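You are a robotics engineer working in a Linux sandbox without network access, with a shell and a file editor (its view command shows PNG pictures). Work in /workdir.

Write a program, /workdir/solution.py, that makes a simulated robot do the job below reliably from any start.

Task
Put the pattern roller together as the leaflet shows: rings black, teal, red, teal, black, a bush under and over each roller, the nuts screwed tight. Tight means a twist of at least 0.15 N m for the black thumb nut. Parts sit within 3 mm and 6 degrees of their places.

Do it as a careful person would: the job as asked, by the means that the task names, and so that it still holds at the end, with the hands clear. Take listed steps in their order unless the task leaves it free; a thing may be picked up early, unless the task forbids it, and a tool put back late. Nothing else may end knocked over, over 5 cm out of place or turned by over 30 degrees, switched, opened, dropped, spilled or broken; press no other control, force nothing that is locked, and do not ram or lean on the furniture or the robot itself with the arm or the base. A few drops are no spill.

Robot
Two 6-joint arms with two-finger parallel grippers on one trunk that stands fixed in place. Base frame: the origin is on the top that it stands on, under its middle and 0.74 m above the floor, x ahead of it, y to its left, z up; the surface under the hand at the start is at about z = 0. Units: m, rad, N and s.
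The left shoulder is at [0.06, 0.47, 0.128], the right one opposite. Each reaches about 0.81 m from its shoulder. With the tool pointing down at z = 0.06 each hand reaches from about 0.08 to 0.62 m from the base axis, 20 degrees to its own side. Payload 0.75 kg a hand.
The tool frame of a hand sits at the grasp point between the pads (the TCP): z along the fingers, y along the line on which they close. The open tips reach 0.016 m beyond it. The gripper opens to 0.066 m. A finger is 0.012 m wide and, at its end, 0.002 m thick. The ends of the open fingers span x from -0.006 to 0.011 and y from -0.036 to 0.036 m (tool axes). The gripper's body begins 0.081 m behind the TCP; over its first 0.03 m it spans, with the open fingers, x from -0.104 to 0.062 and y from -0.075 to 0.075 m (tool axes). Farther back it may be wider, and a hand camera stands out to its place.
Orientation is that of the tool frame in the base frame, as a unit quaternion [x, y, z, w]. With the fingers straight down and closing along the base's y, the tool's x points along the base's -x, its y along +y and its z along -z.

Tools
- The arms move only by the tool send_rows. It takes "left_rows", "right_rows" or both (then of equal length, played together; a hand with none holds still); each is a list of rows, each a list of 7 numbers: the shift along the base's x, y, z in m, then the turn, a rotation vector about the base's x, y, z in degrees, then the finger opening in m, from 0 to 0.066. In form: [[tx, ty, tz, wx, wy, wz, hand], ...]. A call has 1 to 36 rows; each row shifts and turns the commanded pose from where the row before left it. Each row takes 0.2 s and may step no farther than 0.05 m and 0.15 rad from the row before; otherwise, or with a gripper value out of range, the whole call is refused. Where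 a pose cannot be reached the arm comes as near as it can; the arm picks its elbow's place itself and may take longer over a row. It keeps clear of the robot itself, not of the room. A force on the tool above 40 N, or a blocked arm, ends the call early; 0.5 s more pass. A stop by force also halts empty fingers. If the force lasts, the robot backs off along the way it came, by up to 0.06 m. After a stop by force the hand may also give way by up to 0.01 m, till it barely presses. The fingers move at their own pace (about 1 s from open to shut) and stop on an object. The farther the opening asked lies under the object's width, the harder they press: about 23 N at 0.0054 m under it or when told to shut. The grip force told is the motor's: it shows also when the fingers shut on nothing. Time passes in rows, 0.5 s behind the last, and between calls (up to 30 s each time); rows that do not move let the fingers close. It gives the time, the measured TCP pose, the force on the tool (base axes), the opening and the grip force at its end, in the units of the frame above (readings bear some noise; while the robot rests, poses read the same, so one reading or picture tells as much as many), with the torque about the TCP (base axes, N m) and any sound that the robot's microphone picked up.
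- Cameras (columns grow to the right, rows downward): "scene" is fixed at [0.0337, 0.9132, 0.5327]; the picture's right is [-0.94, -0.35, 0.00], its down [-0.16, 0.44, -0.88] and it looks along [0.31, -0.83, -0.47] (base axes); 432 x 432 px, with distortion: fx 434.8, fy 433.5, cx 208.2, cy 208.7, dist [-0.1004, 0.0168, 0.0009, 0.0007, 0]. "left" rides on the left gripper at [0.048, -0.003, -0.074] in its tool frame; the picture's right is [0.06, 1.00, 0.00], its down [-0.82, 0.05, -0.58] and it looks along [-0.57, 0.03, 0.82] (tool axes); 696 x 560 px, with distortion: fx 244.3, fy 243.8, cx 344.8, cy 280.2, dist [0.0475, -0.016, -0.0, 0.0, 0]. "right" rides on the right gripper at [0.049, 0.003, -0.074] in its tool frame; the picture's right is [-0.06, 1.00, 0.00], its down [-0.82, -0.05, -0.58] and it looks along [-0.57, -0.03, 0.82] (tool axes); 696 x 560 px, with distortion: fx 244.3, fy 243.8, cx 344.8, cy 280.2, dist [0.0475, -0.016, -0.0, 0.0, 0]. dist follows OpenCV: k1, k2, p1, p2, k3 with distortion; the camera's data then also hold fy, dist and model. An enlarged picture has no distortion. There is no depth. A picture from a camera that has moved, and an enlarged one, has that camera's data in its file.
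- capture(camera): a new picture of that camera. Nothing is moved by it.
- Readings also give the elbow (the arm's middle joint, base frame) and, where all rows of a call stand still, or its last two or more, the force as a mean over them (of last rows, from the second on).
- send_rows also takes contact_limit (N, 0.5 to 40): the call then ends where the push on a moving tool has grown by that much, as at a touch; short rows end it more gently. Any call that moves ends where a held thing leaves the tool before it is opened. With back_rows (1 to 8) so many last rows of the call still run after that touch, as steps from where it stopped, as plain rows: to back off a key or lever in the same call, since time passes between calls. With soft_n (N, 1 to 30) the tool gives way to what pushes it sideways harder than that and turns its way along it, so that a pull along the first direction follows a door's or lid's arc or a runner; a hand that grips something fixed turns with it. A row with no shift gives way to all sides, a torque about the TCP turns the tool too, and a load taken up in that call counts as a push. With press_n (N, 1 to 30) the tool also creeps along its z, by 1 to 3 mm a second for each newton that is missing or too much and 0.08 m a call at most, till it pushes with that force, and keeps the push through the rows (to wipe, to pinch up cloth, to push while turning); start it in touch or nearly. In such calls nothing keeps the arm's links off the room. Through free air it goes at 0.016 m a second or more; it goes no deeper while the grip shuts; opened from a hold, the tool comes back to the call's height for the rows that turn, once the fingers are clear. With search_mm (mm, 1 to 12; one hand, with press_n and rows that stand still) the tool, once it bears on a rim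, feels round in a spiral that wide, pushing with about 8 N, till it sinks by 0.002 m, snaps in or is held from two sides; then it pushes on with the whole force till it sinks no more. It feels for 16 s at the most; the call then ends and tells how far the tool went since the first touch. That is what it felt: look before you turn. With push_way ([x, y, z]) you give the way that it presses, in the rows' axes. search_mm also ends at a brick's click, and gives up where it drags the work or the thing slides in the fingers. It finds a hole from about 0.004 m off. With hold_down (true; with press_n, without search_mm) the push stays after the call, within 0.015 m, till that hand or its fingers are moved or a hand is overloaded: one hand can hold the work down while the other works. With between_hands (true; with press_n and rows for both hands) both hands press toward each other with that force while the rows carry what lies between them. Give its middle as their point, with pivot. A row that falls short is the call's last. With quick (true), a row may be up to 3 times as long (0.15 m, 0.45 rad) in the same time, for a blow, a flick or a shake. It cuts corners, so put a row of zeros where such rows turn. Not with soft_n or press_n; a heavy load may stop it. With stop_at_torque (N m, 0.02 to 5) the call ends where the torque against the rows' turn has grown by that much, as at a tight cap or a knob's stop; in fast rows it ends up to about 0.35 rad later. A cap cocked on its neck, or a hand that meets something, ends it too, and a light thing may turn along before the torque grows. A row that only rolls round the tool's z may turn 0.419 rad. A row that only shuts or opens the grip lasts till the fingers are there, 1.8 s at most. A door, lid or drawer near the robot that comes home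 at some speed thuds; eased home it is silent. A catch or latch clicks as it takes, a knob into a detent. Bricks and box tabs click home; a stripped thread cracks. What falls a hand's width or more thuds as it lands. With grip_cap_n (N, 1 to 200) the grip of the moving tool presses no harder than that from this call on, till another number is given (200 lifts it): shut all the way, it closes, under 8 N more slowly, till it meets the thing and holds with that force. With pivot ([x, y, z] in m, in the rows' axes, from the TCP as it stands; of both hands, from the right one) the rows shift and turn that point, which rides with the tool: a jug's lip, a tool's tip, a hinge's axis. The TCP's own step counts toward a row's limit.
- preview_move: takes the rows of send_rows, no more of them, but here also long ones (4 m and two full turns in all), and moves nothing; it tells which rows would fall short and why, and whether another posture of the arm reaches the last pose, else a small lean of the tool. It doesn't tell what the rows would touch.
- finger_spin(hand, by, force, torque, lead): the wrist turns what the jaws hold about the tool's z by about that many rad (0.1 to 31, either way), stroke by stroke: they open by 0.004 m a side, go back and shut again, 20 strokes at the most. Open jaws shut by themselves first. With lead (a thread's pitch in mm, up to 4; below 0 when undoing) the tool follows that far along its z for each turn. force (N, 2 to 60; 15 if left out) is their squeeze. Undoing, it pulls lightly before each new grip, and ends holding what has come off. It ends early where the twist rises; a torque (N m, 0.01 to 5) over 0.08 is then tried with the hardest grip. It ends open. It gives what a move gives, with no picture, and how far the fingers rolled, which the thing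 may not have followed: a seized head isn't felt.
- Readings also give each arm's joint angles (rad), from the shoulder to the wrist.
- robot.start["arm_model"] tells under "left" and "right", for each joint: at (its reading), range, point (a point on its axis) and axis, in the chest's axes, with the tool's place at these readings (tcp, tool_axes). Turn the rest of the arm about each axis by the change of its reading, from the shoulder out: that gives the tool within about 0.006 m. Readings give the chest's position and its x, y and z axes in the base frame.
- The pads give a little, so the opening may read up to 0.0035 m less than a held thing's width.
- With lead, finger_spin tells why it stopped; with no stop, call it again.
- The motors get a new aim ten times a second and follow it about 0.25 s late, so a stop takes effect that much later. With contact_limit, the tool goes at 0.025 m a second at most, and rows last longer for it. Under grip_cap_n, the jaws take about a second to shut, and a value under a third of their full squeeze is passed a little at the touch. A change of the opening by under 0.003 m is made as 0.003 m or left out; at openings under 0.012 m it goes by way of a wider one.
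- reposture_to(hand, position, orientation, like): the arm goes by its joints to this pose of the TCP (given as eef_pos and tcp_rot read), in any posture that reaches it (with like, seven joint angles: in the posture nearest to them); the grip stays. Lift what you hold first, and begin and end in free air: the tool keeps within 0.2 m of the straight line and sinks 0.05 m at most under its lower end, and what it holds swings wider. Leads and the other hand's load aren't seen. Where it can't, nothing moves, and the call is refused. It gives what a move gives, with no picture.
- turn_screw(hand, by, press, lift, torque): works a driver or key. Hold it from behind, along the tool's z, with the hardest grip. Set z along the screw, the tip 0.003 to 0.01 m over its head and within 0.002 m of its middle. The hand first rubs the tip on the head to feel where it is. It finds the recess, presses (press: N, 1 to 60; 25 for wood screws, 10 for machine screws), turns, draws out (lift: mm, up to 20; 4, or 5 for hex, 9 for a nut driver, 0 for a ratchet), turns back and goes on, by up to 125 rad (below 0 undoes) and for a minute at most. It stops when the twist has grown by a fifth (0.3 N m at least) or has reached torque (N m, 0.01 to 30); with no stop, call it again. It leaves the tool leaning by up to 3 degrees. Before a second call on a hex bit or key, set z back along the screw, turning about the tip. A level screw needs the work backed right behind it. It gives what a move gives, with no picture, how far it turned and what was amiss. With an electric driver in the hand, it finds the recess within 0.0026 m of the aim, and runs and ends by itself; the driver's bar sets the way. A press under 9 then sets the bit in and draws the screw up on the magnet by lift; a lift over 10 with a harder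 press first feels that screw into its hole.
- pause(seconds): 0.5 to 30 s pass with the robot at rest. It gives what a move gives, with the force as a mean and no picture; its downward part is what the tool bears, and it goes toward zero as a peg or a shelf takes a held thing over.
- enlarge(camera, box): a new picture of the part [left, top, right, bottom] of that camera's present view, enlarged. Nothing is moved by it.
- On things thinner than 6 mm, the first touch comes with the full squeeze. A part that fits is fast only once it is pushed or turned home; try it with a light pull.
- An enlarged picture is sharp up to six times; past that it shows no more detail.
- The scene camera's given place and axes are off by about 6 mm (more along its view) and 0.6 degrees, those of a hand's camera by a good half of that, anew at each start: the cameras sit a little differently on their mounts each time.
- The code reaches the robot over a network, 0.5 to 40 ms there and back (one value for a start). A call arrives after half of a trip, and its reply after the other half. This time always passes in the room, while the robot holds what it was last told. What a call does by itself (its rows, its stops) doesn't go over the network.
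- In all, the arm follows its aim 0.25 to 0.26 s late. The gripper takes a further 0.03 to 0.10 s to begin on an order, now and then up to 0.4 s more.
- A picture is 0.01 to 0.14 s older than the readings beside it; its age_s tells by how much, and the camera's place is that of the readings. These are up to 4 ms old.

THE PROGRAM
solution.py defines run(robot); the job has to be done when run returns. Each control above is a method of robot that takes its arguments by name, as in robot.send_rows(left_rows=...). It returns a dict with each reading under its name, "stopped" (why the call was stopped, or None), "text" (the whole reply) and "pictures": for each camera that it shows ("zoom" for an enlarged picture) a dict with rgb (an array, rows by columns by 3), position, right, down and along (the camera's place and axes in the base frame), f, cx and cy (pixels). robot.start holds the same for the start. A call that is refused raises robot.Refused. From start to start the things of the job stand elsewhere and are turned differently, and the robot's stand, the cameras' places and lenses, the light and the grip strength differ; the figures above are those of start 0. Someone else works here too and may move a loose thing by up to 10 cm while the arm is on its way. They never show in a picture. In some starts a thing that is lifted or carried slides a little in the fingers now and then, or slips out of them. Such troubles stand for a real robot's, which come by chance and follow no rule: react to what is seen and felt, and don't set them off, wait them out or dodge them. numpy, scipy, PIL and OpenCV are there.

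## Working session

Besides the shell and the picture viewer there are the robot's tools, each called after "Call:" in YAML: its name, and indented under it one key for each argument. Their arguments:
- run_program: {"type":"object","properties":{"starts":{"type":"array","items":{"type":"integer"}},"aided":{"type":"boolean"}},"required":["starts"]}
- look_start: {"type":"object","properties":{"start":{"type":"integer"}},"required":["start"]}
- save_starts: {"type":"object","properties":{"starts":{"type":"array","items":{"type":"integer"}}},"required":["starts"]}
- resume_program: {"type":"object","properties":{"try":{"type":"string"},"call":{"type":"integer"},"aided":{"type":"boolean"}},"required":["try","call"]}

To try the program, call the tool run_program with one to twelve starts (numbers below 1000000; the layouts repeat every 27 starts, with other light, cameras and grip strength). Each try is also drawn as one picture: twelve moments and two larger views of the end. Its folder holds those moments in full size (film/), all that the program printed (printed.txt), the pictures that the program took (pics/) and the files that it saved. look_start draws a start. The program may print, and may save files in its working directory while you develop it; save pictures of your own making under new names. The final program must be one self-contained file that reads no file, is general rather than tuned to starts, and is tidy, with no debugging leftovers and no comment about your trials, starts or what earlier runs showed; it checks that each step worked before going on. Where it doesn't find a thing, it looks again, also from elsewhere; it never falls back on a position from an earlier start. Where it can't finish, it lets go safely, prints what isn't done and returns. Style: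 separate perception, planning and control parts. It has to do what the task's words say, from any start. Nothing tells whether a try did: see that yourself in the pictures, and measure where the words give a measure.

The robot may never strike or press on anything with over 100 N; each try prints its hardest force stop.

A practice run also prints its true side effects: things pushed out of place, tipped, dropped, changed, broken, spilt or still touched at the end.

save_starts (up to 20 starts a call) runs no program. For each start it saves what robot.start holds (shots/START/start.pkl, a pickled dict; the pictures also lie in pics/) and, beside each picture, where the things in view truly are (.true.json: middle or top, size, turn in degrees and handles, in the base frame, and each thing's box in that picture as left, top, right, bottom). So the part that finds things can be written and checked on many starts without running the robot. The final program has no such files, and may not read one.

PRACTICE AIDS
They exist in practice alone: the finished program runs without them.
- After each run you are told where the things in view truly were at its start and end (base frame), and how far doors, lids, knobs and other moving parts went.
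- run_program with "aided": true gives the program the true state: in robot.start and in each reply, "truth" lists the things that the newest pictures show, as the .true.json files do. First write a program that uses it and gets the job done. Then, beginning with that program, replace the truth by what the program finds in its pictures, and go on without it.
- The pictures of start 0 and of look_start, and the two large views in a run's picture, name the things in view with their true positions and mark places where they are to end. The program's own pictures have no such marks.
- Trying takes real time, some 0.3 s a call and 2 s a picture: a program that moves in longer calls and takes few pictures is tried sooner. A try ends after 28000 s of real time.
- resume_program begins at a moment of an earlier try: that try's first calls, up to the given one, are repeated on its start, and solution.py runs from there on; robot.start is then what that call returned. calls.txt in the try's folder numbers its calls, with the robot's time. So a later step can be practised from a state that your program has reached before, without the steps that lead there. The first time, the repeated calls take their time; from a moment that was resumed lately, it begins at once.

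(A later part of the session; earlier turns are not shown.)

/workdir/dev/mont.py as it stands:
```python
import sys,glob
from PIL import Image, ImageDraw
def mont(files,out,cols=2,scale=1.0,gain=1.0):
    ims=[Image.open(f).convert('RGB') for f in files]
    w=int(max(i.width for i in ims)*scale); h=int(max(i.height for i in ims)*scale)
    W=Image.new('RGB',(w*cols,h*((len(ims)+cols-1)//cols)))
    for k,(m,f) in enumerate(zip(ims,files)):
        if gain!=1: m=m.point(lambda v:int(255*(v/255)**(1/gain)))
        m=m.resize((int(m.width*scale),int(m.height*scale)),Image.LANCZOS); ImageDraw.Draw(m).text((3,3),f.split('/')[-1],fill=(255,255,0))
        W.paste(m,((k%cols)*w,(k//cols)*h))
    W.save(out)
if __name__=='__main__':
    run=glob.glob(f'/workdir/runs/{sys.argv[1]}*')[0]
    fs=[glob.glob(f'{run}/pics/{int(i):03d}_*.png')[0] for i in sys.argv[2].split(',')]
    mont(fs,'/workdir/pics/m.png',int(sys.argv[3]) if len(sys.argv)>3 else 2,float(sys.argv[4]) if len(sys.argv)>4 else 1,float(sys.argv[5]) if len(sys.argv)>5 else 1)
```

```bash
cd /workdir && cat src/40_plan.py src/45_grasp.py
```

```text
# ======================================================================================
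# Planning: free space and ways through it
# ======================================================================================

WIDE_OPEN = 0.066
DOWN = np.diag([-1.0, 1.0, -1.0])
FAR = 30 * MM


def tool_axes(yaw, pitch=0.0):
    """The tool pointing down, tipped away from its camera by pitch and turned about the vertical by yaw."""
    return about_z(yaw) @ about_y(-pitch) @ DOWN


class Cluster:
    """Small spheres that stand for a piece of the hand or its load, in the tool frame."""

    def __init__(self, centres, radius):
        self.centres, self.radius = np.asarray(centres), radius
        self.hub = (self.centres.min(0) + self.centres.max(0)) / 2
        self.reach = np.linalg.norm(self.centres - self.hub, axis=1).max() + radius


def block(low, high, radius=9 * MM):
    inner = Box(np.multiply(low, MM) + 0.7 * radius, np.multiply(high, MM) - 0.7 * radius)
    return Cluster(inner.surface(1.9 * radius), radius)


GRIPPER_BODY = [block((-30, -78, -112), (35, -26, -78)), block((-30, -26, -112), (35, 26, -78)),
                block((-30, 26, -112), (35, 78, -78)), block((30, -15, -102), (66, 15, -64)),
                block((-107, -37, -162), (-30, 37, -90)), Cluster([(0, 0, -0.13), (0, 0, -0.165), (0, 0, -0.2)], 0.048)]
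# Cross sections of a finger in mm: z, then x from and to, then y beyond the pad from and to.
FINGER_SECTIONS = np.array([(-78, -28, 28, 7, 42), (-55, -28, 28, 7, 36), (-38, -22, 21, 5, 31),
                            (-25, -17, 16.1, 4, 19.7), (16, -2.5, 8.5, 0, 2)])


@functools.lru_cache(maxsize=64)
def finger_clusters(opening):
    clusters = []
    for levels, radius in (((16, 12, 8, 4, 0, -5), 0.0), ((-10, -16, -22, -29, -36), 1 * MM), ((-44, -53, -62, -72), 2 * MM)):
        points = []
        for z in levels:
            x0, x1, y0, y1 = (np.interp(z, FINGER_SECTIONS[:, 0], column) for column in FINGER_SECTIONS.T[1:])
            across, out = np.linspace(x0, x1, 3 + int((x1 - x0) / 12)), np.linspace(y0, y1, 2 + int((y1 - y0) / 9))
            points += [(x, y, z) for x in across for y in out if x in (x0, x1) or y in (y0, y1)]
        points = np.array(points) * MM + EY * opening / 2
        clusters += [Cluster(points * (1, side, 1), radius) for side in (-1, 1)]
    return clusters


def load_clusters(shape, held):
    return [Cluster(apply(held, solid.surface(7 * MM)), 0.0) for solid in shape.hull]


def clearance(tools, clusters, solids):
    """The least distance between the clusters and the solids at each tool pose, up to FAR."""
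    tools = np.asarray(tools).reshape(-1, 4, 4)
    R, p = tools[:, :3, :3].transpose(0, 2, 1), tools[:, None, :3, 3]
    hubs, reaches = np.array([c.hub for c in clusters]) @ R + p, np.array([c.reach for c in clusters])
    room = np.full(len(tools), FAR)
    for solid in solids:
        near = solid.distance(hubs) - reaches < room[:, None]
        for k in np.flatnonzero(near.any(0)):
            at = np.flatnonzero(near[:, k])
            distance = solid.distance(clusters[k].centres @ R[at] + p[at]).min(1) - clusters[k].radius
            room[at] = np.minimum(room[at], distance)
    return room


def trunk_solids(model):
    """The robot's trunk and, last, the foot of this arm."""
    foot, trunk = apply(model.base, model.chain.shoulder)[:2], model.base[:2, 3]
    return [Cylinder(0.06, 0, 0.06, *trunk), Cylinder(0.04, 0, 1, *trunk), Cylinder(0.075, 0, 0.18, *foot), Cylinder(0.115, 0, 0.02, *foot)]


def arm_solids(model, q):
    shoulder, elbow, wrist, tool = model.links(q)
    return [rod_between(shoulder, elbow, 0.05), rod_between(elbow, wrist, 0.045), *trunk_solids(model)[2:],
            Placed(Box((-0.11, -0.08, -0.22), (0.07, 0.08, -0.06)), tool), Placed(Box((-0.03, -0.075, -0.06), (0.03, 0.075, 0.016)), tool)]


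class Space:
    """The room that one arm has among these solids, with its fingers so far open and this load."""

    TRAVEL_ROOM = 16 * MM

    def __init__(self, model, solids, opening, load=()):
        self.model, self.opening = model, opening
        self.solids = [*solids, *SURROUNDINGS, *trunk_solids(model)]
        self.clusters = [*finger_clusters(round(opening, 3)), *GRIPPER_BODY, *load]

    def room(self, postures, floors=True):
        """The clearance of the hand, its load and the forearm in each posture."""
        links = [self.model.links(q) for q in postures]
        room = clearance([link[3] for link in links], self.clusters, self.solids + (FLOORS if floors else []))
        share = np.linspace(0.3, 1, 7)[:, None]
        forearms = np.array([elbow + share * (wrist - elbow) for _, elbow, wrist, _ in links])
        if forearms[..., 2].min() < 0.25 or forearms[..., 0].max() > 0.2:
            for solid in self.solids[:-2]:
                room = np.minimum(room, solid.distance(forearms).min(1) - 0.04)
        return room

    def headroom(self, postures):
        """How far the fingertips stay above the board and the table; the rest of the hand has to stay 5 mm higher."""
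        tools = [self.model.tool(q) for q in postures]
        return np.minimum(clearance(tools, self.clusters[:2], FLOORS), clearance(tools, self.clusters[2:], FLOORS) - 5 * MM)

    def is_clear(self, stops, end_room):
        """Whether a way keeps its distance; near its ends it needs little more room than they have."""
        for step in (0.05, 0.009):
            postures = way_through(stops, step)
            need = np.full(len(postures), self.TRAVEL_ROOM)
            for end, room in zip((stops[0], stops[-1]), end_room):
                need = np.minimum(need, [room - 1.5 * MM + 0.12 * stride(q, end) for q in postures])
            if (self.room(postures) < need).any():
                return False
        return True

    def route(self, start, goal):
        """Postures to stop by on a clear way from start to goal."""
        end_room = self.room([start, goal])
        if self.is_clear([start, goal], end_room):
            return [goal]
        chance, trials = np.random.default_rng(0), []
        for lift in itertools.product((0, 0.04, 0.08, 0.14, 0.22), repeat=2):
            trials.append([self.raised(q, height) for q, height in zip((start, goal), lift) if height])
            middle = (start + goal) / 2
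            trials.append([self.raised(q, height) for q, height in zip((start, middle, goal), (lift[0], max(lift) + 0.06, lift[1])) if height])
        trials.sort(key=lambda vias: sum(map(stride, [start, *vias], [*vias, goal])))
        for _ in range(120):
            trials.append([self.raised(start + (goal - start) * share + chance.normal(size=6) * (0.1, 0.1, 0.15, 0.1, 0.2, 0.3),
                                       chance.uniform(0.03, 0.25)) for share in chance.uniform((0, 0.6), (0.4, 1))])
        for vias in trials:
            if vias and all(self.model.ease(q) > 0 for q in vias) and self.is_clear([start, *vias, goal], end_room):
                return [*vias, goal]
        raise Trouble("there is no clear way")

    def raised(self, q, height):
        """A posture with the hand higher up; where the arm is too short for that, it swings up."""
        T = self.model.tool(q)
        for share in (1, 0.6, 0.3):
            lifted = self.model.solve(shifted(T, share * height * EZ))
            if lifted is not None and np.abs(lifted - q).max() < 1.5:
                q, height = lifted, (1 - share) * height
                break
        radius = max(norm((T[:3, 3] - self.model.links(q)[0])[:2]), 0.25)
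        return q - np.array([0, height / radius, 0, 0, 0, 0])


def stride(a, b):
    """Roughly how far the hand's outermost parts move between two postures."""
    return norm((a - b) * (0.55, 0.5, 0.42, 0.22, 0.24, 0.13))


def way_through(stops, step):
    """Postures along straight lines in joint space, about this far apart at the hand."""
    postures = []
    for a, b in zip(stops, stops[1:]):
        count = 1 + int(stride(a, b) / step)
        postures += [a + (b - a) * (i + 1) / count for i in range(count)]
    return postures


def viewpoint(space, now, points, screens, distance, earlier=(), pitches=(-25, 0, 25)):
    """A posture near the present one from which the camera sees these points, from a direction unlike the earlier."""
    target, options = points.mean(0), []
    for yaw, pitch, back in itertools.product(range(-180, 180, 20), pitches, (0, 0.04, 0.09, 0.15)):
        R = tool_axes(yaw * DEG, pitch * DEG)
        T = pose(target - R @ (0.15 * back, 0, distance + back), R)
        q = space.model.solve(T)
        if q is not None:
            eye = apply(T, space.model.mount[:3, 3])
            likeness = sum(max(0.0, 0.75 - angle(eye - target, other - target)) for other in earlier)
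            cost = 0.5 * stride(q, now) + 4 * back + 1.5 * likeness + 0.4 * max(0.0, 0.2 - space.model.ease(q))
            options.append((cost + 0.3 * max(0.0, angle(eye - target, EZ) - 0.6), q, eye))
    options.sort(key=lambda option: option[0])
    best = (math.inf, None)
    for first in range(0, len(options), 16):
        batch = options[first:first + 16]
        for (cost, q, eye), room in zip(batch, space.room([option[1] for option in batch])):
            if room > 18 * MM and cost < best[0]:
                best = min(best, (cost + 2 * hidden(eye, points, screens).mean(), q), key=lambda option: option[0])
    if best[1] is None:
        raise Trouble("there is nowhere to look from")
    return best[1]


def well_seen(view, spots):
    sight = spots - view.eye
    steep = np.linalg.norm(sight[:, :2], axis=1) < -0.85 * sight[:, 2]
    return view.shows(view.project(spots), 30) & (sight @ view.T[:3, 2] > 0.15) & steep


def survey_posture(space, now, spots, wanted, screens, lens):
    """The posture from which the camera sees most of the wanted spots well, and which spots those are."""
    options = []
    for x, y, z, yaw, pitch in itertools.product((-0.15, -0.05, 0.06), np.arange(-0.42, 0.43, 0.12), (0.2, 0.25),
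                                                 range(-180, 180, 45), (-20, 0)):
        T = pose((x, y, z), tool_axes(yaw * DEG, pitch * DEG))
        q = space.model.solve(T)
        if q is not None:
            lens.T = T @ space.model.mount
            seen = well_seen(lens, spots)
            options.append(((wanted * seen).sum() / (1 + 0.5 * stride(q, now)), q, lens.eye, seen))
    options.sort(key=lambda option: -option[0])
    best = (0, None, None)
    for gain, q, eye, seen in options:
        if gain <= best[0]:
            break
        if space.room([q])[0] > 25 * MM:
            clear = seen & ~hidden(eye, spots, screens)
            best = max(best, (gain * (wanted * clear).sum() / (wanted * seen).sum(), q, clear), key=lambda option: option[0])
    return best[1:]


# ======================================================================================
# Planning: how to hold a part, take it and put it down
# ======================================================================================

# held: the part's pose in the tool frame; width: between the pads
Hold = namedtuple("Hold", "held width cost")
# poses: the part's equivalent poses there, each with a cost; the rest are heights above them:
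# hover to begin from, and entered, the highest at which it may be let go
Seat = namedtuple("Seat", "poses hover entered stud")
# back: how far off the hand begins its approach
Pick = namedtuple("Pick", "cost hold symmetry opening back")
# pose: the part's pose at the seat; release: how far above that it is let go
Put = namedtuple("Put", "cost pose release")

BEARINGS = [about_z(k * 15 * DEG) for k in range(24)]
UPSIDE_DOWN = about_y(math.pi)
LET_GO = 9 * MM


def symmetries(shape):
    """The turns that leave a part as it is."""
    turns = [np.eye(3)] if shape is HANDLE else BEARINGS[::12] if shape is PLATE else BEARINGS
    return turns + [UPSIDE_DOWN @ R for R in turns if shape.reversible]


def hold_at(anchor, R, width, cost, pad=PAD):
    """The hold with the pads' middle at a point of the part, and the tool's axes R in the part's frame."""
    return Hold(inverse(pose(anchor - R @ pad, R)), width, cost)


def holds(shape):
    if shape is HANDLE:
        return [hold_at(0.043 * EZ, tool_axes(yaw, pitch * DEG), 23.3 * MM, abs(pitch - 25) / 100)
                for yaw, pitch in itertools.product((0, math.pi), range(-40, 101, 10))]
    if shape is PLATE:
        return [hold_at(along * EY, tool_axes(math.pi / 2, pitch * DEG), shape.width, abs(pitch - 15) / 100 + 20 * abs(along))
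                for along, pitch in itertools.product((0, -0.012, 0.012), range(-45, 51, 5))]
    found = []
    for pitch in np.arange(-150, 151, 10) * DEG if shape is NUT else np.arange(-60, 71, 10) * DEG:
        lowest = (5 * math.cos(pitch) + 5.5 * abs(math.sin(pitch)) + 1.5) * MM - shape.height / 2
        level = max(lowest, shape.height / 2 - 10 * MM - 0.1 * shape.height)
        if shape is NUT:
            level = lowest if abs(pitch) < 1 else -5 * MM
        found.append(hold_at(level * EZ, tool_axes(0, pitch), shape.width, 0.5 * abs(pitch - 5 * DEG)))
    return found


SPINNING_HOLD = hold_at(-3 * MM * EZ, DOWN, NUT.width, 0.0, PAD * (0, 1, 1))


def stud_seat(shape, stud, bottom):
    """The seat of a part whose underside ends at this level round a stud; the side plate's is round the middle one."""
    place = (0, stud, bottom + shape.height / 2)
    turns = [R for R in symmetries(shape) if R[2, 2] > 0 or shape is HANDLE]
    return Seat([(pose(place, R), 0.0) for R in turns], TIP + 6 * MM - bottom, max(0.0, SHOULDER - 14 * MM - bottom), stud)


def board_seat(shape, spot, tilts):
    poses = [(resting(shape, spot, R @ about_y(tilt * DEG)), cost) for tilt, cost in tilts for R in BEARINGS]
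    return Seat(poses, 25 * MM, 0.0, None)


def strain(model, postures):
    return 3 * max(0.0, 0.22 - min(map(model.ease, postures)))


def plan_put(model, solids, hold, seat, now=None, slack=-0.04):
    """The best way to bring a part so held to its seat, or None."""
    space, to_tool, options = Space(model, solids, min(WIDE_OPEN, hold.width + LET_GO)), inverse(hold.held), []
    rises = np.r_[seat.hover + 8 * MM, seat.hover, np.linspace(seat.entered, 0, 1 + math.ceil(seat.entered / 0.015))]
    for P, cost in seat.poses:
        T, postures = P @ to_tool, []
        for rise in rises if T[2, 2] < 0.2 else ():
            q = model.solve(shifted(T, rise * EZ), slack)
            if q is None or (postures and np.abs(q - postures[-1]).max() > 0.8):
                break
            postures.append(q)
        if len(postures) > 2:
            options.append((cost + strain(model, postures[:3]) + (0 if now is None else 0.2 * stride(now, postures[0])), P, postures))
    best = None
    for cost, P, postures in sorted(options, key=lambda option: option[0]):
        if best and cost >= best.cost:
            break
        room = space.room(postures, floors=False)
        needed = np.where(rises[:len(room)] > seat.entered, 6 * MM, np.where(rises[:len(room)] < seat.entered, 5 * MM, 0.5 * MM))
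        needed[-1] = 0.5 * MM if len(room) == len(rises) and room[-2] > 5 * MM else needed[-1]
        clear = int(np.cumprod((room > needed) & (space.headroom(postures) > 0.5 * MM)).sum())
        if clear > 2:
            put = Put(cost + 8 * rises[clear - 1] + 40 * max(0.0, 12 * MM - room[:2].min()), P, rises[clear - 1])
            best = put if best is None or put.cost < best.cost else best
    return best


def lift_of(part):
    """How far a part has to be lifted straight up."""
    return 55 * MM if part.shape is HANDLE and tilt_of(HANDLE, part.T) < 8 * DEG else 18 * MM


def plan_pick(model, solids, part, hold, now):
    """The best way to take a part with this hold, or None. The solids include the part."""
    to_tool, options = inverse(hold.held), []
    for S in symmetries(part.shape):
        T = part.T @ pose(R=S) @ to_tool
        postures = [model.solve(shifted(T, way), -0.02) for way in (0, lift_of(part) * EZ, -0.04 * T[:3, 2])] if T[2, 2] < -0.3 else [None]
        if all(q is not None and np.abs(q - postures[0]).max() < 0.8 for q in postures):
            options.append((strain(model, postures) + 0.1 * stride(now, postures[0]) + 0.3 * abs(T[2, 1]), S, T, postures[0]))
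    best = None
    for play in (13 * MM, 8 * MM) if options else ():
        space = Space(model, solids, min(WIDE_OPEN, hold.width + play))
        grasps = [option[3] for option in options]
        rooms, headrooms = space.room(grasps, floors=False), space.headroom(grasps)
        for (cost, S, T, _), room, headroom in sorted(zip(options, rooms, headrooms), key=lambda row: row[0][0] - 150 * min(row[1], 6 * MM)):
            cost += 150 * (6 * MM - min(room, 6 * MM))
            if room < 1.5 * MM or headroom < 0.5 * MM or (best and cost >= best.cost):
                continue
            backs = np.arange(1, 11) * 7.5 * MM
            way = list(itertools.takewhile(lambda q: q is not None, (model.solve(shifted(T, -back * T[:3, 2])) for back in backs)))
            along = space.room(way, floors=False)
            free = np.flatnonzero((along > 10 * MM) & (backs[:len(way)] > 20 * MM))
            if len(free) and along[:free[0] + 1].min() > 1.5 * MM:
                cost += 150 * max(0.0, min(room, 6 * MM) - along[:free[0] + 1].min())
                pick = Pick(cost, hold, pose(R=S), space.opening, backs[free[0]])
                best = pick if best is None or pick.cost < best.cost else best
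    return best


def plan_transfer(model, scene, others, part, seat, now, choice=None):
    """The best pick after which this arm can bring the part to its seat, with the cost of both; or None."""
    with_part, without = scene.solids() + others, scene.solids(part) + others
    best = None
    for hold in sorted(choice or holds(part.shape), key=lambda hold: hold.cost):
        if best and hold.cost >= best.cost:
            break
        pick = plan_pick(model, with_part, part, hold, now)
        put = plan_put(model, without, hold, seat) if pick and not (best and pick.cost + hold.cost >= best.cost) else None
        if put and (best is None or pick.cost + hold.cost + put.cost < best.cost):
            best = pick._replace(cost=pick.cost + hold.cost + put.cost)
    return best


def free_spots(scene, part, models):
    """Places on the board with room for a part and the fingers, those first that all these arms reach with ease."""
    spots = np.array([(x, y, 0.03) for x in np.arange(-0.12, 0.16, 0.02) for y in np.arange(-0.4, 0.37, 0.02)])
    room = np.min([solid.distance(spots) for solid in scene.solids(part)], axis=0) - part.shape.width / 2
    tall = np.min([solid.distance(spots + 0.1 * EZ) for solid in scene.solids(part)], axis=0)
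    stretch = np.max([np.linalg.norm((spots - apply(model.base, model.chain.shoulder))[:, :2], axis=1) for model in models], axis=0)
    cost = 10 * np.abs(stretch - 0.45) + 20 * np.maximum(0, 0.05 - room) + 15 * np.maximum(0, 0.11 - tall)
    found = []
    for k in np.argsort(cost):
        if room[k] > 22 * MM and len(found) < 8 and all(norm(spots[k] - spot) > 0.035 for spot in found):
            found.append(spots[k])
    return found


def inspection_posture(space, T, stud, load, lens):
    """A posture near the tool pose T from which the camera sees a stud beside the held part."""
    tip = np.array([(0, stud, z) for z in (SHOULDER + 4 * MM, TIP)])
    camera_side = unit((T[:3, :3] @ space.model.mount[:3, 3]) * (1, 1, 0))
    options = []
    for back, aside, up in itertools.product(np.arange(-0.01, 0.07, 0.01), (0, 0.02, -0.02, 0.035, -0.035), (0.006, 0.018, 0.03, 0.045)):
        there = shifted(T, up * EZ - back * camera_side + aside * cross(EZ, camera_side))
        lens.T = there @ space.model.mount
        covered = max(Placed(solid, there).blocks(lens.eye, tip, 5 * MM).mean() for solid in load)
        options.append((math.hypot(back, 1.2 * aside, up) + 0.2 * max(covered, 1 - lens.shows(lens.project(tip), 50).mean()), there))
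    for _, there in sorted(options, key=lambda option: option[0]):
        q = space.model.solve(there, 0.02)
        if q is not None and space.room([q])[0] > 8 * MM:
            return q
    raise Trouble("there is no room to look at the stud")
```

```bash
cd /workdir && cat src/50_control.py; cat dev/lab.py dev/mv.py
```

```text
# ======================================================================================
# Control: one arm with its gripper and camera
# ======================================================================================

class Link:
    """The robot, with its newest readings."""

    def __init__(self, robot):
        self.robot, self.readings = robot, dict(robot.start)

    def call(self, name, **arguments):
        try:
            reply = getattr(self.robot, name)(**arguments)
        except self.robot.Refused as refusal:
            raise Trouble(f"{name} was refused: {refusal}")
        self.readings.update({key: value for key, value in reply.items() if key != "pictures"})
        return reply


class Hand:
    """The joints are soft, so their aims have to lead them by what friction and weight take."""

    FRICTION = np.array([0.005, 0.010, 0.009, 0.003, 0.003, 0.0065])
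    SAG_PER_LEVER = np.array([0, 0.035, 0.010, 0.05, 0.02, 0])
    RUN_UP = np.array([0.010, 0.012, 0.016, 0.02, 0.025, 0.03])

    def __init__(self, link, side):
        self.link, self.side = link, side
        start = link.robot.start
        self.chain = Chain(start["arm_model"][side], np.array(start["chest position"]))
        self.told_mount = inverse(self.told) @ View(start["pictures"][side]).told
        self.model = Kinematics(self.chain, self.told_mount)
        self.first_view = self.view_of(start["pictures"][side])
        self.lens = copy.copy(self.first_view)
        self.opening, self.load, self.held_width = WIDE_OPEN, None, 0.0
        self.forget_aim()

    def reading(self, name):
        return self.link.readings[f"{self.side}_{name}"]

    @property
    def told(self):
        return pose(self.reading("eef_pos"), Rotation.from_quat(self.reading("tcp_rot")).as_matrix())

    @property
    def width(self):
        return self.reading("width")

    def joints_at(self, told):
        read = np.array(self.reading("joint angles"))[MOVING_JOINTS] * self.chain.signs
        q = self.chain.solve(told, read)
        return q if q is not None and np.abs(q - read).max() < 0.15 else read

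    @property
    def q(self):
        return self.joints_at(self.told)

    @property
    def tool(self):
        return self.model.tool(self.q)

    def aim_for(self, q):
        points, axes = self.chain.axes(q)
        levers = (axes * np.cross(apply(self.chain.forward(q), (0, 0, -0.11)) - points, EZ)).sum(1)
        return self.chain.forward(q + self.FRICTION * self.heading + self.SAG_PER_LEVER * levers)

    def forget_aim(self):
        """After a stop the robot aims at where it stands."""
        self.wish, self.heading = self.q, np.zeros(6)
        self.aim = self.aim_for(self.wish)

    def trim(self, gain):
        """At rest in free air, takes up what the arm still lags behind."""
        self.wish = self.q
        self.aim = nudged(self.aim, gain * gap(self.aim, self.aim_for(self.wish)))

    def send(self, postures, opening=None, **options):
        """Plays a row for each posture (None: stand still), more for a long step. Tells whether all were played."""
        self.opening = self.opening if opening is None else float(np.clip(opening, 0, WIDE_OPEN))
        steps = []
        for q in postures:
            step = np.zeros(6)
            if q is not None:
                self.heading, self.wish = np.clip(self.heading + (q - self.wish) / 0.001, -1, 1), q
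                step = gap(self.aim, self.aim_for(q))
                self.aim = nudged(self.aim, step)
            count = 1 + int(max(norm(step[:3]) / 0.049, norm(step[3:]) / 0.148))
            steps += [step / count] * count
        for first in range(0, len(steps), 36):
            rows = [[*map(float, step[:3]), *map(float, step[3:] / DEG), self.opening] for step in steps[first:first + 36]]
            reply = self.link.call("send_rows", **{f"{self.side}_rows": rows}, **options)
            if reply["stopped"] or any("out of reach" in key for key in reply):
                self.forget_aim()
                return False
        return True

    def move(self, postures, opening=None, **options):
        if not self.send(postures, opening, **options):
            raise Trouble(f"the {self.side} arm was held up: {self.link.readings['stopped'] or 'out of reach'}")

    def grip(self, opening, **options):
        self.send([None], opening, **options)
        return self.width

    def posture(self, T):
        q = self.model.solve(T, slack=0.035)
        if q is None:
            raise Trouble(f"the {self.side} hand can't reach there")
        return q

    def straight(self, start, end, step):
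        """Postures along a straight way between two tool poses."""
        way = gap(start, end)
        count = 1 + int(max(norm(way[:3]), 0.3 * norm(way[3:])) / step)
        return [self.posture(nudged(start, way * (i + 1) / count)) for i in range(count)]

    def swing_to(self, stops, opening=None):
        """Goes by way of these postures, pausing at each."""
        postures = []
        for a, b in zip([self.q, *stops], stops):
            postures += [*way_through([a, b], 0.04), None]
        self.move(postures, opening)
        self.trim(0.5)

    def slide(self, T, step=8 * MM, **options):
        """Goes straight on to T."""
        self.move(self.straight(self.model.tool(self.wish), T, step) + [None], **options)

    def rub(self, T, reach, bearings):
        """Strokes to and fro through T, level, along each of these bearings."""
        strokes = [shifted(T, share * reach * about_z(bearing)[:, 0]) for bearing in bearings for share in (1, 1, 0.3, -0.3, -1, -1, 0)]
        self.move([self.posture(there) for there in strokes] + [None])

    def settle(self, T, tolerance, way=-EZ, point=(0, 0, 0), tries=7):
        """Comes to rest at T along the way given, so that friction holds every joint back alike each time.
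        Returns how far off the tool's point has stayed, across that way."""
        q = self.posture(T)
        change = self.posture(shifted(T, 4 * MM * way)) - q
        signs = np.where(np.abs(change) > 3e-4, np.sign(change), np.sign(q - self.q + 1e-9))
        for attempt in range(tries):
            self.move([q - signs * self.RUN_UP * share for share in (1, 1, 0.5, 0)] + [None])
            miss = apply(self.tool, point) - apply(T, point)
            across = norm(miss - (miss @ way) * way)
            if across < tolerance * (1 + 0.15 * attempt) and abs(miss @ way) < 2 * MM + tolerance:
                break
            self.trim(1.0 if attempt == 0 else 0.6)
        self.wish = q
        return across

    def look(self, points=None, finest=0.15 * MM):
        """A picture: the whole one, or one enlarged to show these points with pixels no finer than that."""
        zoom = 1.0
        if points is not None:
            self.lens.T = self.model.camera(self.q)
            uv, pixel = np.clip(self.lens.project(points), 0, self.lens.size), self.lens.pixel_size(points.mean(0))
            zoom = min(pixel / finest, *(self.lens.size / (np.ptp(uv, axis=0) + 24 * MM / pixel)))
        if zoom < 1.2:
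            picture = self.link.call("capture", camera=self.side)["pictures"][self.side]
        else:
            half = self.lens.size / zoom / 2
            middle = np.clip((uv.min(0) + uv.max(0)) / 2, half, self.lens.size - half)
            box = [int(v) for v in (*(middle - half), *(middle + half))]
            picture = self.link.call("enlarge", camera=self.side, box=box)["pictures"]["zoom"]
        return self.view_of(picture)

    def view_of(self, picture):
        view = View(picture)
        view.hand, view.opening = self, self.width
        view.q = self.joints_at(view.told @ inverse(self.told_mount))
        view.T = self.model.camera(view.q)
        Fingers(view.opening).mask(view, self.model.tool(view.q))
        return view
import sys,glob,time,pickle,json
for _f in sorted(glob.glob('/workdir/src/[0-6]*.py')): exec(compile(open(_f).read(),_f,'exec'))
from probe import Log
from PIL import Image
np.set_printoptions(precision=1,suppress=True,linewidth=170)
J=[None]; NPIC=[0]
def note(*a):
    f=lambda x: '%.2f'%x if isinstance(x,float) and abs(x)>=.1 else '%.3f'%x if isinstance(x,float) else str(x)
    print('%4.0f'%J[0].link.readings['time_s'] if J[0] else '','p%d'%NPIC[0],*map(f,a))
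def draw(v,shape,T,img=None,screens=(),reach=3):
    img=(255*(v.rgb/255)**.7).astype(np.uint8) if img is None else img
    s=Sighting(v,shape,T,reach,screens)
    if len(s.points):
        m,w=s.match(T,2.0)
        for u,ww in zip(s.uv,w): cv2.circle(img,tuple(np.round(u*16).astype(int)),16,(0,255,0) if ww>0.3 else (255,0,255),-1,cv2.LINE_AA,4)
    return img
N=[0]
def show(tag,v,*things):
    img=None
    for sh,T in things: img=draw(v,sh,T,img)
    N[0]+=1; Image.fromarray(v.rgb if img is None else img).save(f'v{N[0]:03d}_{tag}.jpg',quality=92)
FITS={}; VIEWS={}
_vo=Hand.view_of
def _view_of(s,pic):
    v=_vo(s,pic); v.pic=pic; v.n=NPIC[0]; return v
Hand.view_of=_view_of
_look=Hand.look
def _lk(s,*a,**k):
    NPIC[0]+=1; v=_look(s,*a,**k)
    VIEWS[v.n]=dict(side=s.side,q=v.q,T=v.T,mount=s.model.mount,opening=v.opening,doubt=s.model.doubt(v.q),load=s.load and (s.load.shape.name,s.load.T.copy())); return v
Hand.look=_lk
_fs=fit_shape
def fit_shape(views,shape,T,prior,reaches,screens=(),expected=None,pivot=None):
    f=_fs(views,shape,T,prior,reaches,screens,expected,pivot)
    v=views[0]
    if J[0] and hasattr(v,'n') and not isinstance(shape,Fingers) and reaches and reaches[-1]<=3:
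        key=(getattr(shape,'name',type(shape).__name__),)+tuple(np.round(T[:3,3]/.04).astype(int)); d=FITS.setdefault(v.n,{})
        if key not in d or d[key][0]<f.score: d[key]=(f.score,f.count,inverse(v.T)@f.T,inverse(v.T)@T)
    return f
SHAPES={s.name:s for s in KIT}; SHAPES.update(Bench=Bench(),Cage=Cage())
def state(job):
    return dict(hands={h.side:{k:getattr(h,k) for k in('model','told_mount','aim','wish','heading','opening','held_width')}|dict(load=h.load and (h.load.shape.name,h.load.T.copy())) for h in job.hands},
        loose=[(p.shape.name,p.T,p.merit) for p in job.scene.loose],mounted=[(p.shape.name,p.T,p.merit) for p in job.scene.mounted],parked=[h.side for h in job.parked],calls=len(job.link.robot.log)-1+BASE[0])
BASE=[0]
def restore(job,st):
    for h in job.hands:
        for k,v in st['hands'][h.side].items(): setattr(h,k,v)
        h.load=h.load and Part(SHAPES[h.load[0]],h.load[1])
    job.scene.loose=[Part(SHAPES[n],T,m) for n,T,m in st['loose']]; job.scene.mounted=[Part(SHAPES[n],T,m) for n,T,m in st['mounted']]
    job.parked={h for h in job.hands if h.side in st['parked']}; BASE[0]=st['calls']
_ds=Job.do_step
def _do_step(s,*step):
    k=[i for i,x in enumerate(STEPS) if x==step][0]; st=state(s); pickle.dump(st,open(f'state{k}.pkl','wb')); note('step',k,'call',st['calls'],'cpu %.0f'%time.process_time())
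    return _ds(s,*step)
Job.do_step=_do_step
def mapped(job):
    for sh in KIT: print('  ',sh.name,' '.join('(%.0f,%.0f,%.0f t%.0f m%.2f)'%(*p.place*1e3,tilt_of(sh,p.T)/DEG,p.merit) for p in job.scene.loose if p.shape is sh))
def lab(f,resume=None):
    def run(robot):
        sys.stdout=open('out.txt','w',buffering=1); L=Log(robot)
        if resume:
            d=glob.glob(f'/workdir/runs/{resume[0]}')[0]; first=pickle.load(open(d+'/first.pkl','rb')); L.start={**first,**{k:v for k,v in robot.start.items() if k!='pictures'}}
            L.start['pictures']=first['pictures']
        else: first=robot.start
        pickle.dump(first,open('first.pkl','wb'))
        job=J[0]=Job(L)
        if resume: restore(job,pickle.load(open(d+f'/state{resume[1]}.pkl','rb')))
        try: f(job)
        except Exception:
            import traceback; traceback.print_exc(file=sys.stdout)
        finally:
            note('end','cpu %.0f'%time.process_time()); L.save(); pickle.dump((VIEWS,FITS),open('views.pkl','wb')); pickle.dump(state(job),open('state_end.pkl','wb')); sys.stdout.close(); sys.stdout=sys.__stdout__
    return run
"mv.py RUN idx,idx cols scale gain : montage of the program's pictures with the best fits drawn"
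import sys; sys.path.insert(0,'/workdir/dev')
from lab import *
from mont import mont
def loadpic(path):
    P=json.load(open(path[:-4]+'.json')); P['rgb']=np.array(Image.open(path).convert('RGB')); return P
def files_of(run): return [f for f in sorted(glob.glob(run+'/pics/*.png'),key=lambda f:int(os.path.basename(f).split('_')[0])) if not os.path.basename(f).startswith('000_')]
def getview(run,n,V):
    v=View(loadpic(files_of(run)[-len(V):][n-1])); d=V[n]; v.T=d['T']; v.q=d['q']; v.opening=d['opening']; Fingers(v.opening).mask(v,v.T@inverse(d['mount'])); v.info=d; return v
if __name__=='__main__':
    run=sorted(glob.glob(f'/workdir/runs/{sys.argv[1]}*'))[0]; V,F=pickle.load(open(run+'/views.pkl','rb')); fs=[]; os.makedirs('/tmp/o',exist_ok=True)
    for n in map(int,sys.argv[2].split(',')):
        v=getview(run,abs(n),V); img=(255*(v.rgb/255)**.7).astype(np.uint8)
        for key,(sc,c,T,T0) in F.get(n,{}).items():
            img=draw(v,SHAPES[key[0]],v.T@T,img); u=np.clip(v.project(apply(v.T@T,[0,0,0])),20,(640,540)).astype(int); cv2.putText(img,'%s %.2f'%(key[0][:3],sc),tuple(map(int,u)),0,.55,(0,255,255),2)
        fs.append(f'/tmp/o/p{n}.png'); Image.fromarray(img).save(fs[-1])
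    mont(fs,'/workdir/pics/m.png',int(sys.argv[3]) if len(sys.argv)>3 else 3,float(sys.argv[4]) if len(sys.argv)>4 else .7,float(sys.argv[5]) if len(sys.argv)>5 else 1)
```

```bash
cd /workdir && cat src/60_job.py
```

```text
# ======================================================================================
# Control: the two arms at the bench
# ======================================================================================

class Workplace:
    """Moves the arms about among the things and keeps the map of them up to date."""

    FIRST_LOOKS = [(0.33, 0.16, 0), (0.28, 0.08, 40), (0.36, 0.1, -40), (0.25, 0.25, -30)]
    TOUR = [((-0.05, 0.14, 0.24), -40, 0), ((0.02, 0.16, 0.22), 40, -10), ((-0.03, 0.06, 0.22), -90, 15), ((0.08, 0.2, 0.2), 90, -10)]
    SPOTS = np.array([(x, y, 0.03) for x in np.arange(-0.22, 0.25, 0.04) for y in np.arange(-0.5, 0.48, 0.04)
                      if LEAFLET.distance(np.array([x, y, 0.03])) > 0.01 and JIG.distance(np.array([x, y, 0.03])) > 0.01])

    def __init__(self, robot):
        self.link, self.scene = Link(robot), Scene()
        self.hands = [Hand(self.link, side) for side in ("left", "right")]
        self.parked = set()

    def other(self, hand):
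        return self.hands[hand is self.hands[0]]

    def park_posture(self, hand):
        return hand.chain.solve(pose((0.25, math.copysign(0.44, hand.chain.shoulder[1]), 0.28), DOWN))

    def other_arm(self, hand):
        """The other arm where it waits while this one works."""
        return arm_solids(self.other(hand).model, self.park_posture(self.other(hand)))

    def space(self, hand, opening=0.0):
        load = load_clusters(hand.load.shape, hand.load.T) if hand.load else ()
        return Space(hand.model, self.scene.solids() + self.other_arm(hand), max(opening, hand.width), load)

    def travel(self, hand, goal, opening=None):
        self.park(self.other(hand))
        self.parked.discard(hand)
        if opening is not None and abs(opening - hand.opening) > 2 * MM and self.space(hand, opening).room([hand.q])[0] > 5 * MM:
            hand.grip(opening)
        hand.swing_to(self.space(hand).route(hand.q, goal))
        if opening is not None and abs(opening - hand.opening) > 2 * MM:
            hand.grip(opening)

    def park(self, hand):
        if hand not in self.parked:
            hand.swing_to(self.space(hand).route(hand.q, self.park_posture(hand)))
            self.parked.add(hand)

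    def look(self, hand, points=None, **options):
        view = hand.look(points, **options)
        view.screens = self.other_arm(hand) + trunk_solids(hand.model)
        if hand.load:
            view.screens += [Placed(solid, hand.model.tool(view.q)) for solid in hand.load.solids]
        return view

    def look_round(self, hand, others=()):
        """Takes a whole picture, and corrects the arm's model and the map by it."""
        view, held = self.look(hand), [hand.load] if hand.load else []
        if register(view, self.scene.screens(view, bench=False)):
            self.scene.review(view)
            for shape in KIT:
                if self.scene.lacking(shape, held) > 0:
                    self.scene.discover(view, shape, others)
            self.scene.tidy(held)
        return view

    def get_bearings(self):
        """Finds the bench with each hand's camera, learns how the arms truly move, and maps the parts."""
        for hand in self.hands:
            hand.swing_to([self.park_posture(hand)], WIDE_OPEN)
            self.parked.add(hand)
        views = []
        for hand in self.hands:
            own = self.find_bench_with(hand)
            side = math.copysign(1, hand.chain.shoulder[1])
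            for (x, y, z), yaw, pitch in self.TOUR:
                hand.swing_to([hand.posture(pose((x, side * (y + 0.04) - 0.04, z), tool_axes(side * yaw * DEG, pitch * DEG)))])
                own.append(hand.look())
                register(own[-1])
            for view in self.sweep(hand, Hand.look, own):
                register(view)
            hand.model.mount = find_mount(own, hand.told_mount)
            hand.model.restart(hand.model.stand)
            views += [view for view in own if register(view)]
            hand.swing_to([self.park_posture(hand)])
        for view in views:
            view.screens = self.other_arm(view.hand) + trunk_solids(view.hand.model)
        for shape, view in itertools.product(KIT, views):
            self.scene.discover(view, shape, [other for other in views if other is not view])

    def find_bench_with(self, hand):
        side, views = math.copysign(1, hand.chain.shoulder[1]), [hand.first_view]
        for x, y, yaw in self.FIRST_LOOKS:
            hand.swing_to([hand.posture(pose((x, side * y, 0.24), tool_axes(side * yaw * DEG)))])
            views.append(hand.look())
            hand.model.mount = find_mount(views, hand.told_mount)
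            views[-1].T = hand.model.camera(views[-1].q)
            bench = find_bench(views[-1])
            if bench:
                hand.model.restart(inverse(pose(bench.T[:3, 3] * (1, 1, 0), about_z(math.atan2(bench.T[1, 0], bench.T[0, 0])))))
                register(views[-1])
                return views[-1:]
        raise Trouble("the bench with the cage wasn't found")

    def sweep(self, hand, look, views):
        """Looks over a hand's side of the bench till all of it has been seen twice. Yields each new view."""
        side = math.copysign(1, hand.chain.shoulder[1])
        spots = self.SPOTS[side * (self.SPOTS[:, 1] + 0.04) > -0.05]
        seen = sum((well_seen(view, spots) for view in views), np.zeros(len(spots)))
        for _ in range(8):
            wanted = np.array([1, 0.3, 0])[np.minimum(seen, 2).astype(int)]
            space = Space(hand.model, self.scene.solids(), WIDE_OPEN)
            q, clear = survey_posture(space, hand.q, spots, wanted, self.scene.screens(), hand.lens)
            if q is None or wanted @ clear < 2.5:
                return
            hand.swing_to(space.route(hand.q, q), WIDE_OPEN)
            seen += clear
            views.append(look(hand))
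            yield views[-1]

    def search(self, shape, hands):
        """Looks over the bench again until a part of this shape turns up."""
        for hand in hands:
            self.travel(hand, self.park_posture(hand), WIDE_OPEN)
            views = []
            for _ in self.sweep(hand, lambda hand: self.look_round(hand, views), views):
                if self.scene.trusted(shape):
                    return
        raise Trouble(f"no {shape.name} was found")

    def examine(self, hand, part):
        """Looks at a part from near by, and from another side if its attitude is in doubt."""
        shape, eyes, fits = part.shape, [], []
        for _ in range(3):
            distance = 0.05 + 0.35 * np.ptp(shape.corners, axis=0).max()
            screens = self.scene.screens(without=part)
            self.travel(hand, viewpoint(self.space(hand, WIDE_OPEN), hand.q, part.points, screens, distance, eyes), WIDE_OPEN)
            self.look_round(hand)
            if part.merit == 0:
                break
            view = self.look(hand, part.points, finest=shape.finest)
            eyes.append(view.eye)
            screens = self.scene.screens(view, part)
            if fits:
                fits = [(earlier, fit_part([view], shape, earlier.T, 2 * MM, screens, tip=0.08)) for earlier in fits[:6]]
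                fits = sorted((fit._replace(score=(fit.score + earlier.score) / 2) for earlier, fit in fits), key=lambda fit: -worth(fit))
            else:
                fits = [fit_part([view], shape, part.T, 4 * MM, screens)]
                if shape not in (HANDLE, PLATE):
                    fits += fit_any_attitude(view, shape, view.project(fits[0].T[:3, 3]), screens, 12, 3 * MM)
                fits = sorted((fit for fit in fits if is_at_rest(shape, fit.T)), key=lambda fit: -worth(fit))
            note("examine", shape.name, [(round(fit.score, 2), round(tilt_of(shape, fit.T) / DEG)) for fit in fits[:5]], fits and fits[0].T[:3, 3] / MM)
            if fits and worth(fits[0]) > 0.5 and (len(eyes) > 1 or (shape is not NUT and worth(fits[0]) > 0.65)):
                part.T, part.merit = fits[0].T, worth(fits[0])
                return
        part.merit = 0.0
        raise Trouble(f"the {shape.name} isn't where it was")

    def measure_load(self, hand, view=None):
        """Finds how the part lies in the fingers."""
        part = hand.load
        if hand.width < 0.6 * part.shape.width or hand.width < 0.6 * hand.held_width:
            hand.load = None
            raise Trouble(f"the {part.shape.name} has slipped out of the fingers")
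        view = view or self.look(hand, apply(hand.tool, part.points), finest=part.shape.finest)
        fit = fit_held(view, part.shape, part.T)
        note("held", round(fit.score, 2), fit.count, gap(part.T, fit.T)[:3] / MM, gap(part.T, fit.T)[3:] / DEG)
        if worth(fit) < 0.3:
            raise Trouble(f"the {part.shape.name} can't be made out in the fingers")
        part.T = fit.T

    def take(self, hand, part, pick):
        """Goes to a part, looks once more, grips it and lifts it."""
        to_tool = inverse(pick.hold.held)
        part.T = part.T @ pick.symmetry
        T = part.T @ to_tool
        self.travel(hand, hand.posture(shifted(T, -pick.back * T[:3, 2])), pick.opening)
        view = self.look(hand, part.points, finest=part.shape.finest)
        fit = fit_part([view], part.shape, part.T, 2.5 * MM, self.scene.screens(view, part), 1 * MM, tip=0.02)
        note("before", round(fit.score, 2), fit.count, gap(part.T, fit.T)[:3] / MM, gap(part.T, fit.T)[3:] / DEG)
        if worth(fit) < 0.4:
            raise Trouble(f"the {part.shape.name} isn't where it was")
        part.T = fit.T
        T = part.T @ to_tool
        hand.settle(shifted(T, -pick.back * T[:3, 2]), 1 * MM, T[:3, 2], PAD)
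        hand.slide(T)
        note("at part", (T[:3, :3].T @ gap(T, hand.tool)[:3]) / MM)
        hand.held_width = hand.grip(0)
        note("grip", hand.width / MM, hand.reading("finger_force"))
        if abs(hand.width - pick.hold.width) > 6 * MM:
            hand.grip(pick.opening)
            hand.slide(shifted(T, -pick.back * T[:3, 2]))
            raise Trouble(f"the fingers missed the {part.shape.name}")
        self.scene.loose.remove(part)
        way_up = part.T[:3, 2] * np.sign(part.T[2, 2]) if lift_of(part) > 0.03 else EZ
        lifted = shifted(T, lift_of(part) * way_up)
        hand.load, part.T = part, shifted(inverse(hand.tool) @ part.T, 0)
        part.T[1, 3] = pick.hold.held[1, 3]
        hand.slide(lifted)
        self.measure_load(hand)

    def plan_put(self, hand, seat):
        hold = Hold(hand.load.T, hand.width, 0.0)
        return plan_put(hand.model, self.scene.solids() + self.other_arm(hand), hold, seat, hand.q, slack=0.02)

    def let_go(self, hand, T, rise, parts):
        """Opens the fingers, notes the part among these and goes straight up to so far above T."""
        part, hand.load = hand.load, None
        part.T = hand.tool @ part.T
        parts.append(part)
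        hand.grip(hand.width + LET_GO + 2 * MM)
        hand.slide(shifted(T, rise * EZ))
        note("left", gap(shifted(T, rise * EZ), hand.tool)[:3] / MM)
        return part

    def put_down(self, hand, seats):
        """Puts the held part on the first of these seats on the board that the arm can manage."""
        for seat in seats:
            put = self.plan_put(hand, seat)
            if put:
                self.travel(hand, hand.posture(shifted(put.pose @ inverse(hand.load.T), seat.hover * EZ)))
                self.look_round(hand)
                self.measure_load(hand)
                T = put.pose @ inverse(hand.load.T)
                hand.settle(shifted(T, seat.hover * EZ), 3 * MM)
                hand.slide(T)
                part = self.let_go(hand, T, seat.hover, self.scene.loose)
                part.T = resting(part.shape, put.pose[:3, 3], put.pose[:3, :3] if tilt_of(part.shape, put.pose) > 0.6 else np.eye(3))
                return
        raise Trouble(f"there is nowhere to put the {hand.load.shape.name} down")


# ======================================================================================
# The job
# ======================================================================================

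def stacked(stud, bottom, *shapes):
    levels = bottom + np.cumsum([0] + [shape.height for shape in shapes])
    return [(shape, stud, level) for shape, level in zip(shapes, levels)]


ROLLER_BOTTOM, ROLLER_TOP = CAGE_FLOOR + BUSH.height, CAGE_FLOOR + BUSH.height + FOAM.height
STEPS = [(BUSH, END_ROD, CAGE_FLOOR), (BUSH, MIDDLE_ROD, CAGE_FLOOR),
         *stacked(END_ROD, ROLLER_BOTTOM, BLACK_RING, TEAL_RING, RED_RING, TEAL_RING, BLACK_RING),
         (FOAM, MIDDLE_ROD, ROLLER_BOTTOM), (BUSH, END_ROD, ROLLER_TOP), (BUSH, MIDDLE_ROD, ROLLER_TOP),
         (HANDLE, POST, CAGE_FLOOR), (PLATE, MIDDLE_ROD, SHOULDER),
         *[(NUT, stud, SHOULDER + PLATE.height) for stud in (POST, END_ROD, MIDDLE_ROD)]]
STUD_NAMES = {END_ROD: "end rod", MIDDLE_ROD: "middle rod", POST: "square post"}


class Job(Workplace):
    def plan(self, hand, part, seat):
        choice = [SPINNING_HOLD] if part.shape is NUT and seat.stud is not None else None
        return plan_transfer(hand.model, self.scene, self.other_arm(hand), part, seat, hand.q, choice)

    def best_plan(self, part, seat):
        plans = [(self.plan(hand, part, seat), hand) for hand in self.hands]
        return min((plan for plan in plans if plan[0]), key=lambda plan: plan[0].cost + 0.15 * (plan[1] in self.parked), default=None)

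    def nearest_hands(self, place):
        return sorted(self.hands, key=lambda hand: norm(hand.model.links(hand.q)[0] - place))

    def fetch(self, shape, seat):
        """Takes a part so that it can go on its seat, setting it down elsewhere first if need be. Returns the hand."""
        for _ in range(4):
            if not self.scene.trusted(shape):
                self.search(shape, self.nearest_hands(next((part.place for part in self.scene.loose if part.shape is shape), EY)))
            options = [(part, self.best_plan(part, seat)) for part in self.scene.trusted(shape)]
            part, plan = min(options, key=lambda option: option[0].failures + 0.6 * (option[1] is None)
                             + 2 * max(0.0, 0.65 - option[0].merit) + norm(option[0].place))
            part.failures += 1
            self.examine(plan[1] if plan else self.nearest_hands(part.place)[0], part)
            plan = self.best_plan(part, seat)
            if plan:
                note("plan", plan[1].side, round(plan[0].cost, 2), plan[0].hold.held[:3, 2], plan[0].opening, plan[0].back)
                self.take(plan[1], part, plan[0])
                return plan[1]
            self.restage(part, seat)
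        raise Trouble(f"no {shape.name} could be taken the right way")

    def restage(self, part, seat):
        """Moves a part to where it can be taken the right way, or at least turns it a step toward upright."""
        upright, lying = [(0, 0.0), (20, 0.7), (-20, 0.7)], [(90, 0.0), (-90, 0.0)]
        stages = [(lying, False)] if part.shape is HANDLE else [(upright, True), (upright, False), (lying, False)]
        for (tilts, last), hand in itertools.product(stages, self.nearest_hands(part.place)):
            spots = free_spots(self.scene, part, [each.model for each in (self.hands if last else [hand])])
            seats = [board_seat(part.shape, spot, tilts) for spot in spots if not last or self.can_finish_from(part, spot, seat)]
            for k, stage in enumerate(seats[:3]):
                pick = self.plan(hand, part, stage)
                if pick:
                    note("restage", hand.side, tilts[0], last, stage.poses[0][0][:3, 3] / MM, round(pick.cost, 2), pick.hold.held[:3, 2])
                    self.take(hand, part, pick)
                    self.put_down(hand, seats[k:])
                    part.failures = -1
                    return
        raise Trouble(f"the {part.shape.name} can't be gripped where it lies")

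    def can_finish_from(self, part, spot, seat):
        was, part.T = part.T, resting(part.shape, spot, np.eye(3))
        plan = self.best_plan(part, seat)
        part.T = was
        return plan is not None

    def line_up(self, hand, seat):
        """Brings the held part over its stud by sight. Returns the tool's pose at the seat, and the put."""
        part, put = hand.load, self.plan_put(hand, seat)
        if put is None:
            raise Trouble(f"the {part.shape.name} is held so that it can't go on")
        over = shifted(put.pose @ inverse(part.T), seat.hover * EZ)
        self.travel(hand, inspection_posture(self.space(hand), over, seat.stud, part.solids, hand.lens))
        self.look_round(hand)
        tip = np.array([(0, seat.stud, z) for z in (SHOULDER - 0.01, TIP)])
        view = self.look(hand, np.vstack([tip, apply(hand.tool, part.points)]), finest=0.8 * part.shape.finest)
        self.measure_load(hand, view)
        view.screens = [Placed(solid, hand.model.tool(view.q)) for solid in part.solids]
        cage = fit_cage(view, self.scene.screens(view, bench=False))
        note("cage", round(cage.score, 2), cage.count, (apply(cage.T, tip[1]) - tip[1]) / MM, turn_vector(cage.T[:3, :3]) / DEG)
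        if worth(cage) < 0.3:
            raise Trouble("the stud can't be made out")
        T = cage.T @ put.pose @ inverse(part.T)
        off = hand.settle(shifted(T, seat.hover * EZ), 0.5 * MM, point=apply(part.T, -part.shape.height / 2 * EZ))
        note("settled", off / MM, gap(shifted(T, seat.hover * EZ), hand.tool)[3:] / DEG)
        return T, put

    def feel_down(self, hand, T):
        """Lowers the tool to T; where the part catches, rubs it in. Tells whether it got there."""
        for attempt in range(4):
            hand.slide(T, 4 * MM)
            note("down", gap(T, hand.tool)[:3] / MM, hand.reading("wrist_force"))
            short = hand.tool[2, 3] - T[2, 3]
            if short < 4 * MM or attempt == 3:
                return short < 4 * MM
            hand.rub(shifted(T, (short - 3 * MM) * EZ), (2.5 + attempt) * MM, np.array([0, 90]) * DEG + attempt)

    def thread_on(self, hand, seat):
        T, put = self.line_up(hand, seat)
        past_tip = seat.hover - 16 * MM
        for rise in [past_tip] * int(past_tip > seat.entered + 4 * MM) + [seat.entered]:
            if not self.feel_down(hand, shifted(T, rise * EZ)):
                hand.slide(shifted(T, (seat.hover + 6 * MM) * EZ))
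                raise Trouble(f"the {hand.load.shape.name} didn't go on")
        if put.release < seat.entered:
            hand.slide(shifted(T, put.release * EZ), 10 * MM)
            note("seat", gap(shifted(T, put.release * EZ), hand.tool)[:3] / MM, hand.reading("wrist_force"), put.release / MM)
        part = self.let_go(hand, T, seat.hover, self.scene.mounted)
        part.T = put.pose
        self.check_seated(hand, part)

    def check_seated(self, hand, part):
        view = self.look(hand, part.points, finest=part.shape.finest)
        fit = fit_part([view], part.shape, part.T, 2.5 * MM, self.scene.screens(view, part), tip=0.03)
        note("seated", round(fit.score, 2), fit.count, gap(part.T, fit.T)[:3] / MM, gap(part.T, fit.T)[3:] / DEG)

    def screw_on(self, hand, seat):
        T, put = self.line_up(hand, seat)
        hand.slide(shifted(T, 2 * MM * EZ), 3 * MM)
        note("on stud", gap(T, hand.tool)[:3] / MM, hand.reading("wrist_force"))
        for _ in range(3):
            reply = self.link.call("finger_spin", hand=hand.side, by=31, force=15, torque=0.25, lead=1)
            note("spun", gap(T, hand.tool)[:3] / MM, reply["text"])
            hand.forget_aim()
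            if reply["stopped"]:
                break
        part, hand.load = hand.load, None
        part.T = put.pose
        self.scene.mounted.append(part)
        hand.grip(NUT.width + LET_GO)
        hand.slide(shifted(hand.tool, 0.02 * EZ))
        self.check_seated(hand, part)

    def do_step(self, shape, stud, bottom):
        seat = stud_seat(shape, stud, bottom)
        for _ in range(6):
            try:
                hand = next((hand for hand in self.hands if hand.load), None) or self.fetch(shape, seat)
                return self.screw_on(hand, seat) if shape is NUT else self.thread_on(hand, seat)
            except Trouble as trouble:
                print(f"{shape.name}, {STUD_NAMES[stud]}: {trouble}")
        raise Trouble(f"the {shape.name} isn't on the {STUD_NAMES[stud]}")

    def do(self, steps):
        for step in steps:
            note("==", step[0].name, STUD_NAMES[step[1]])
            self.do_step(*step)
```

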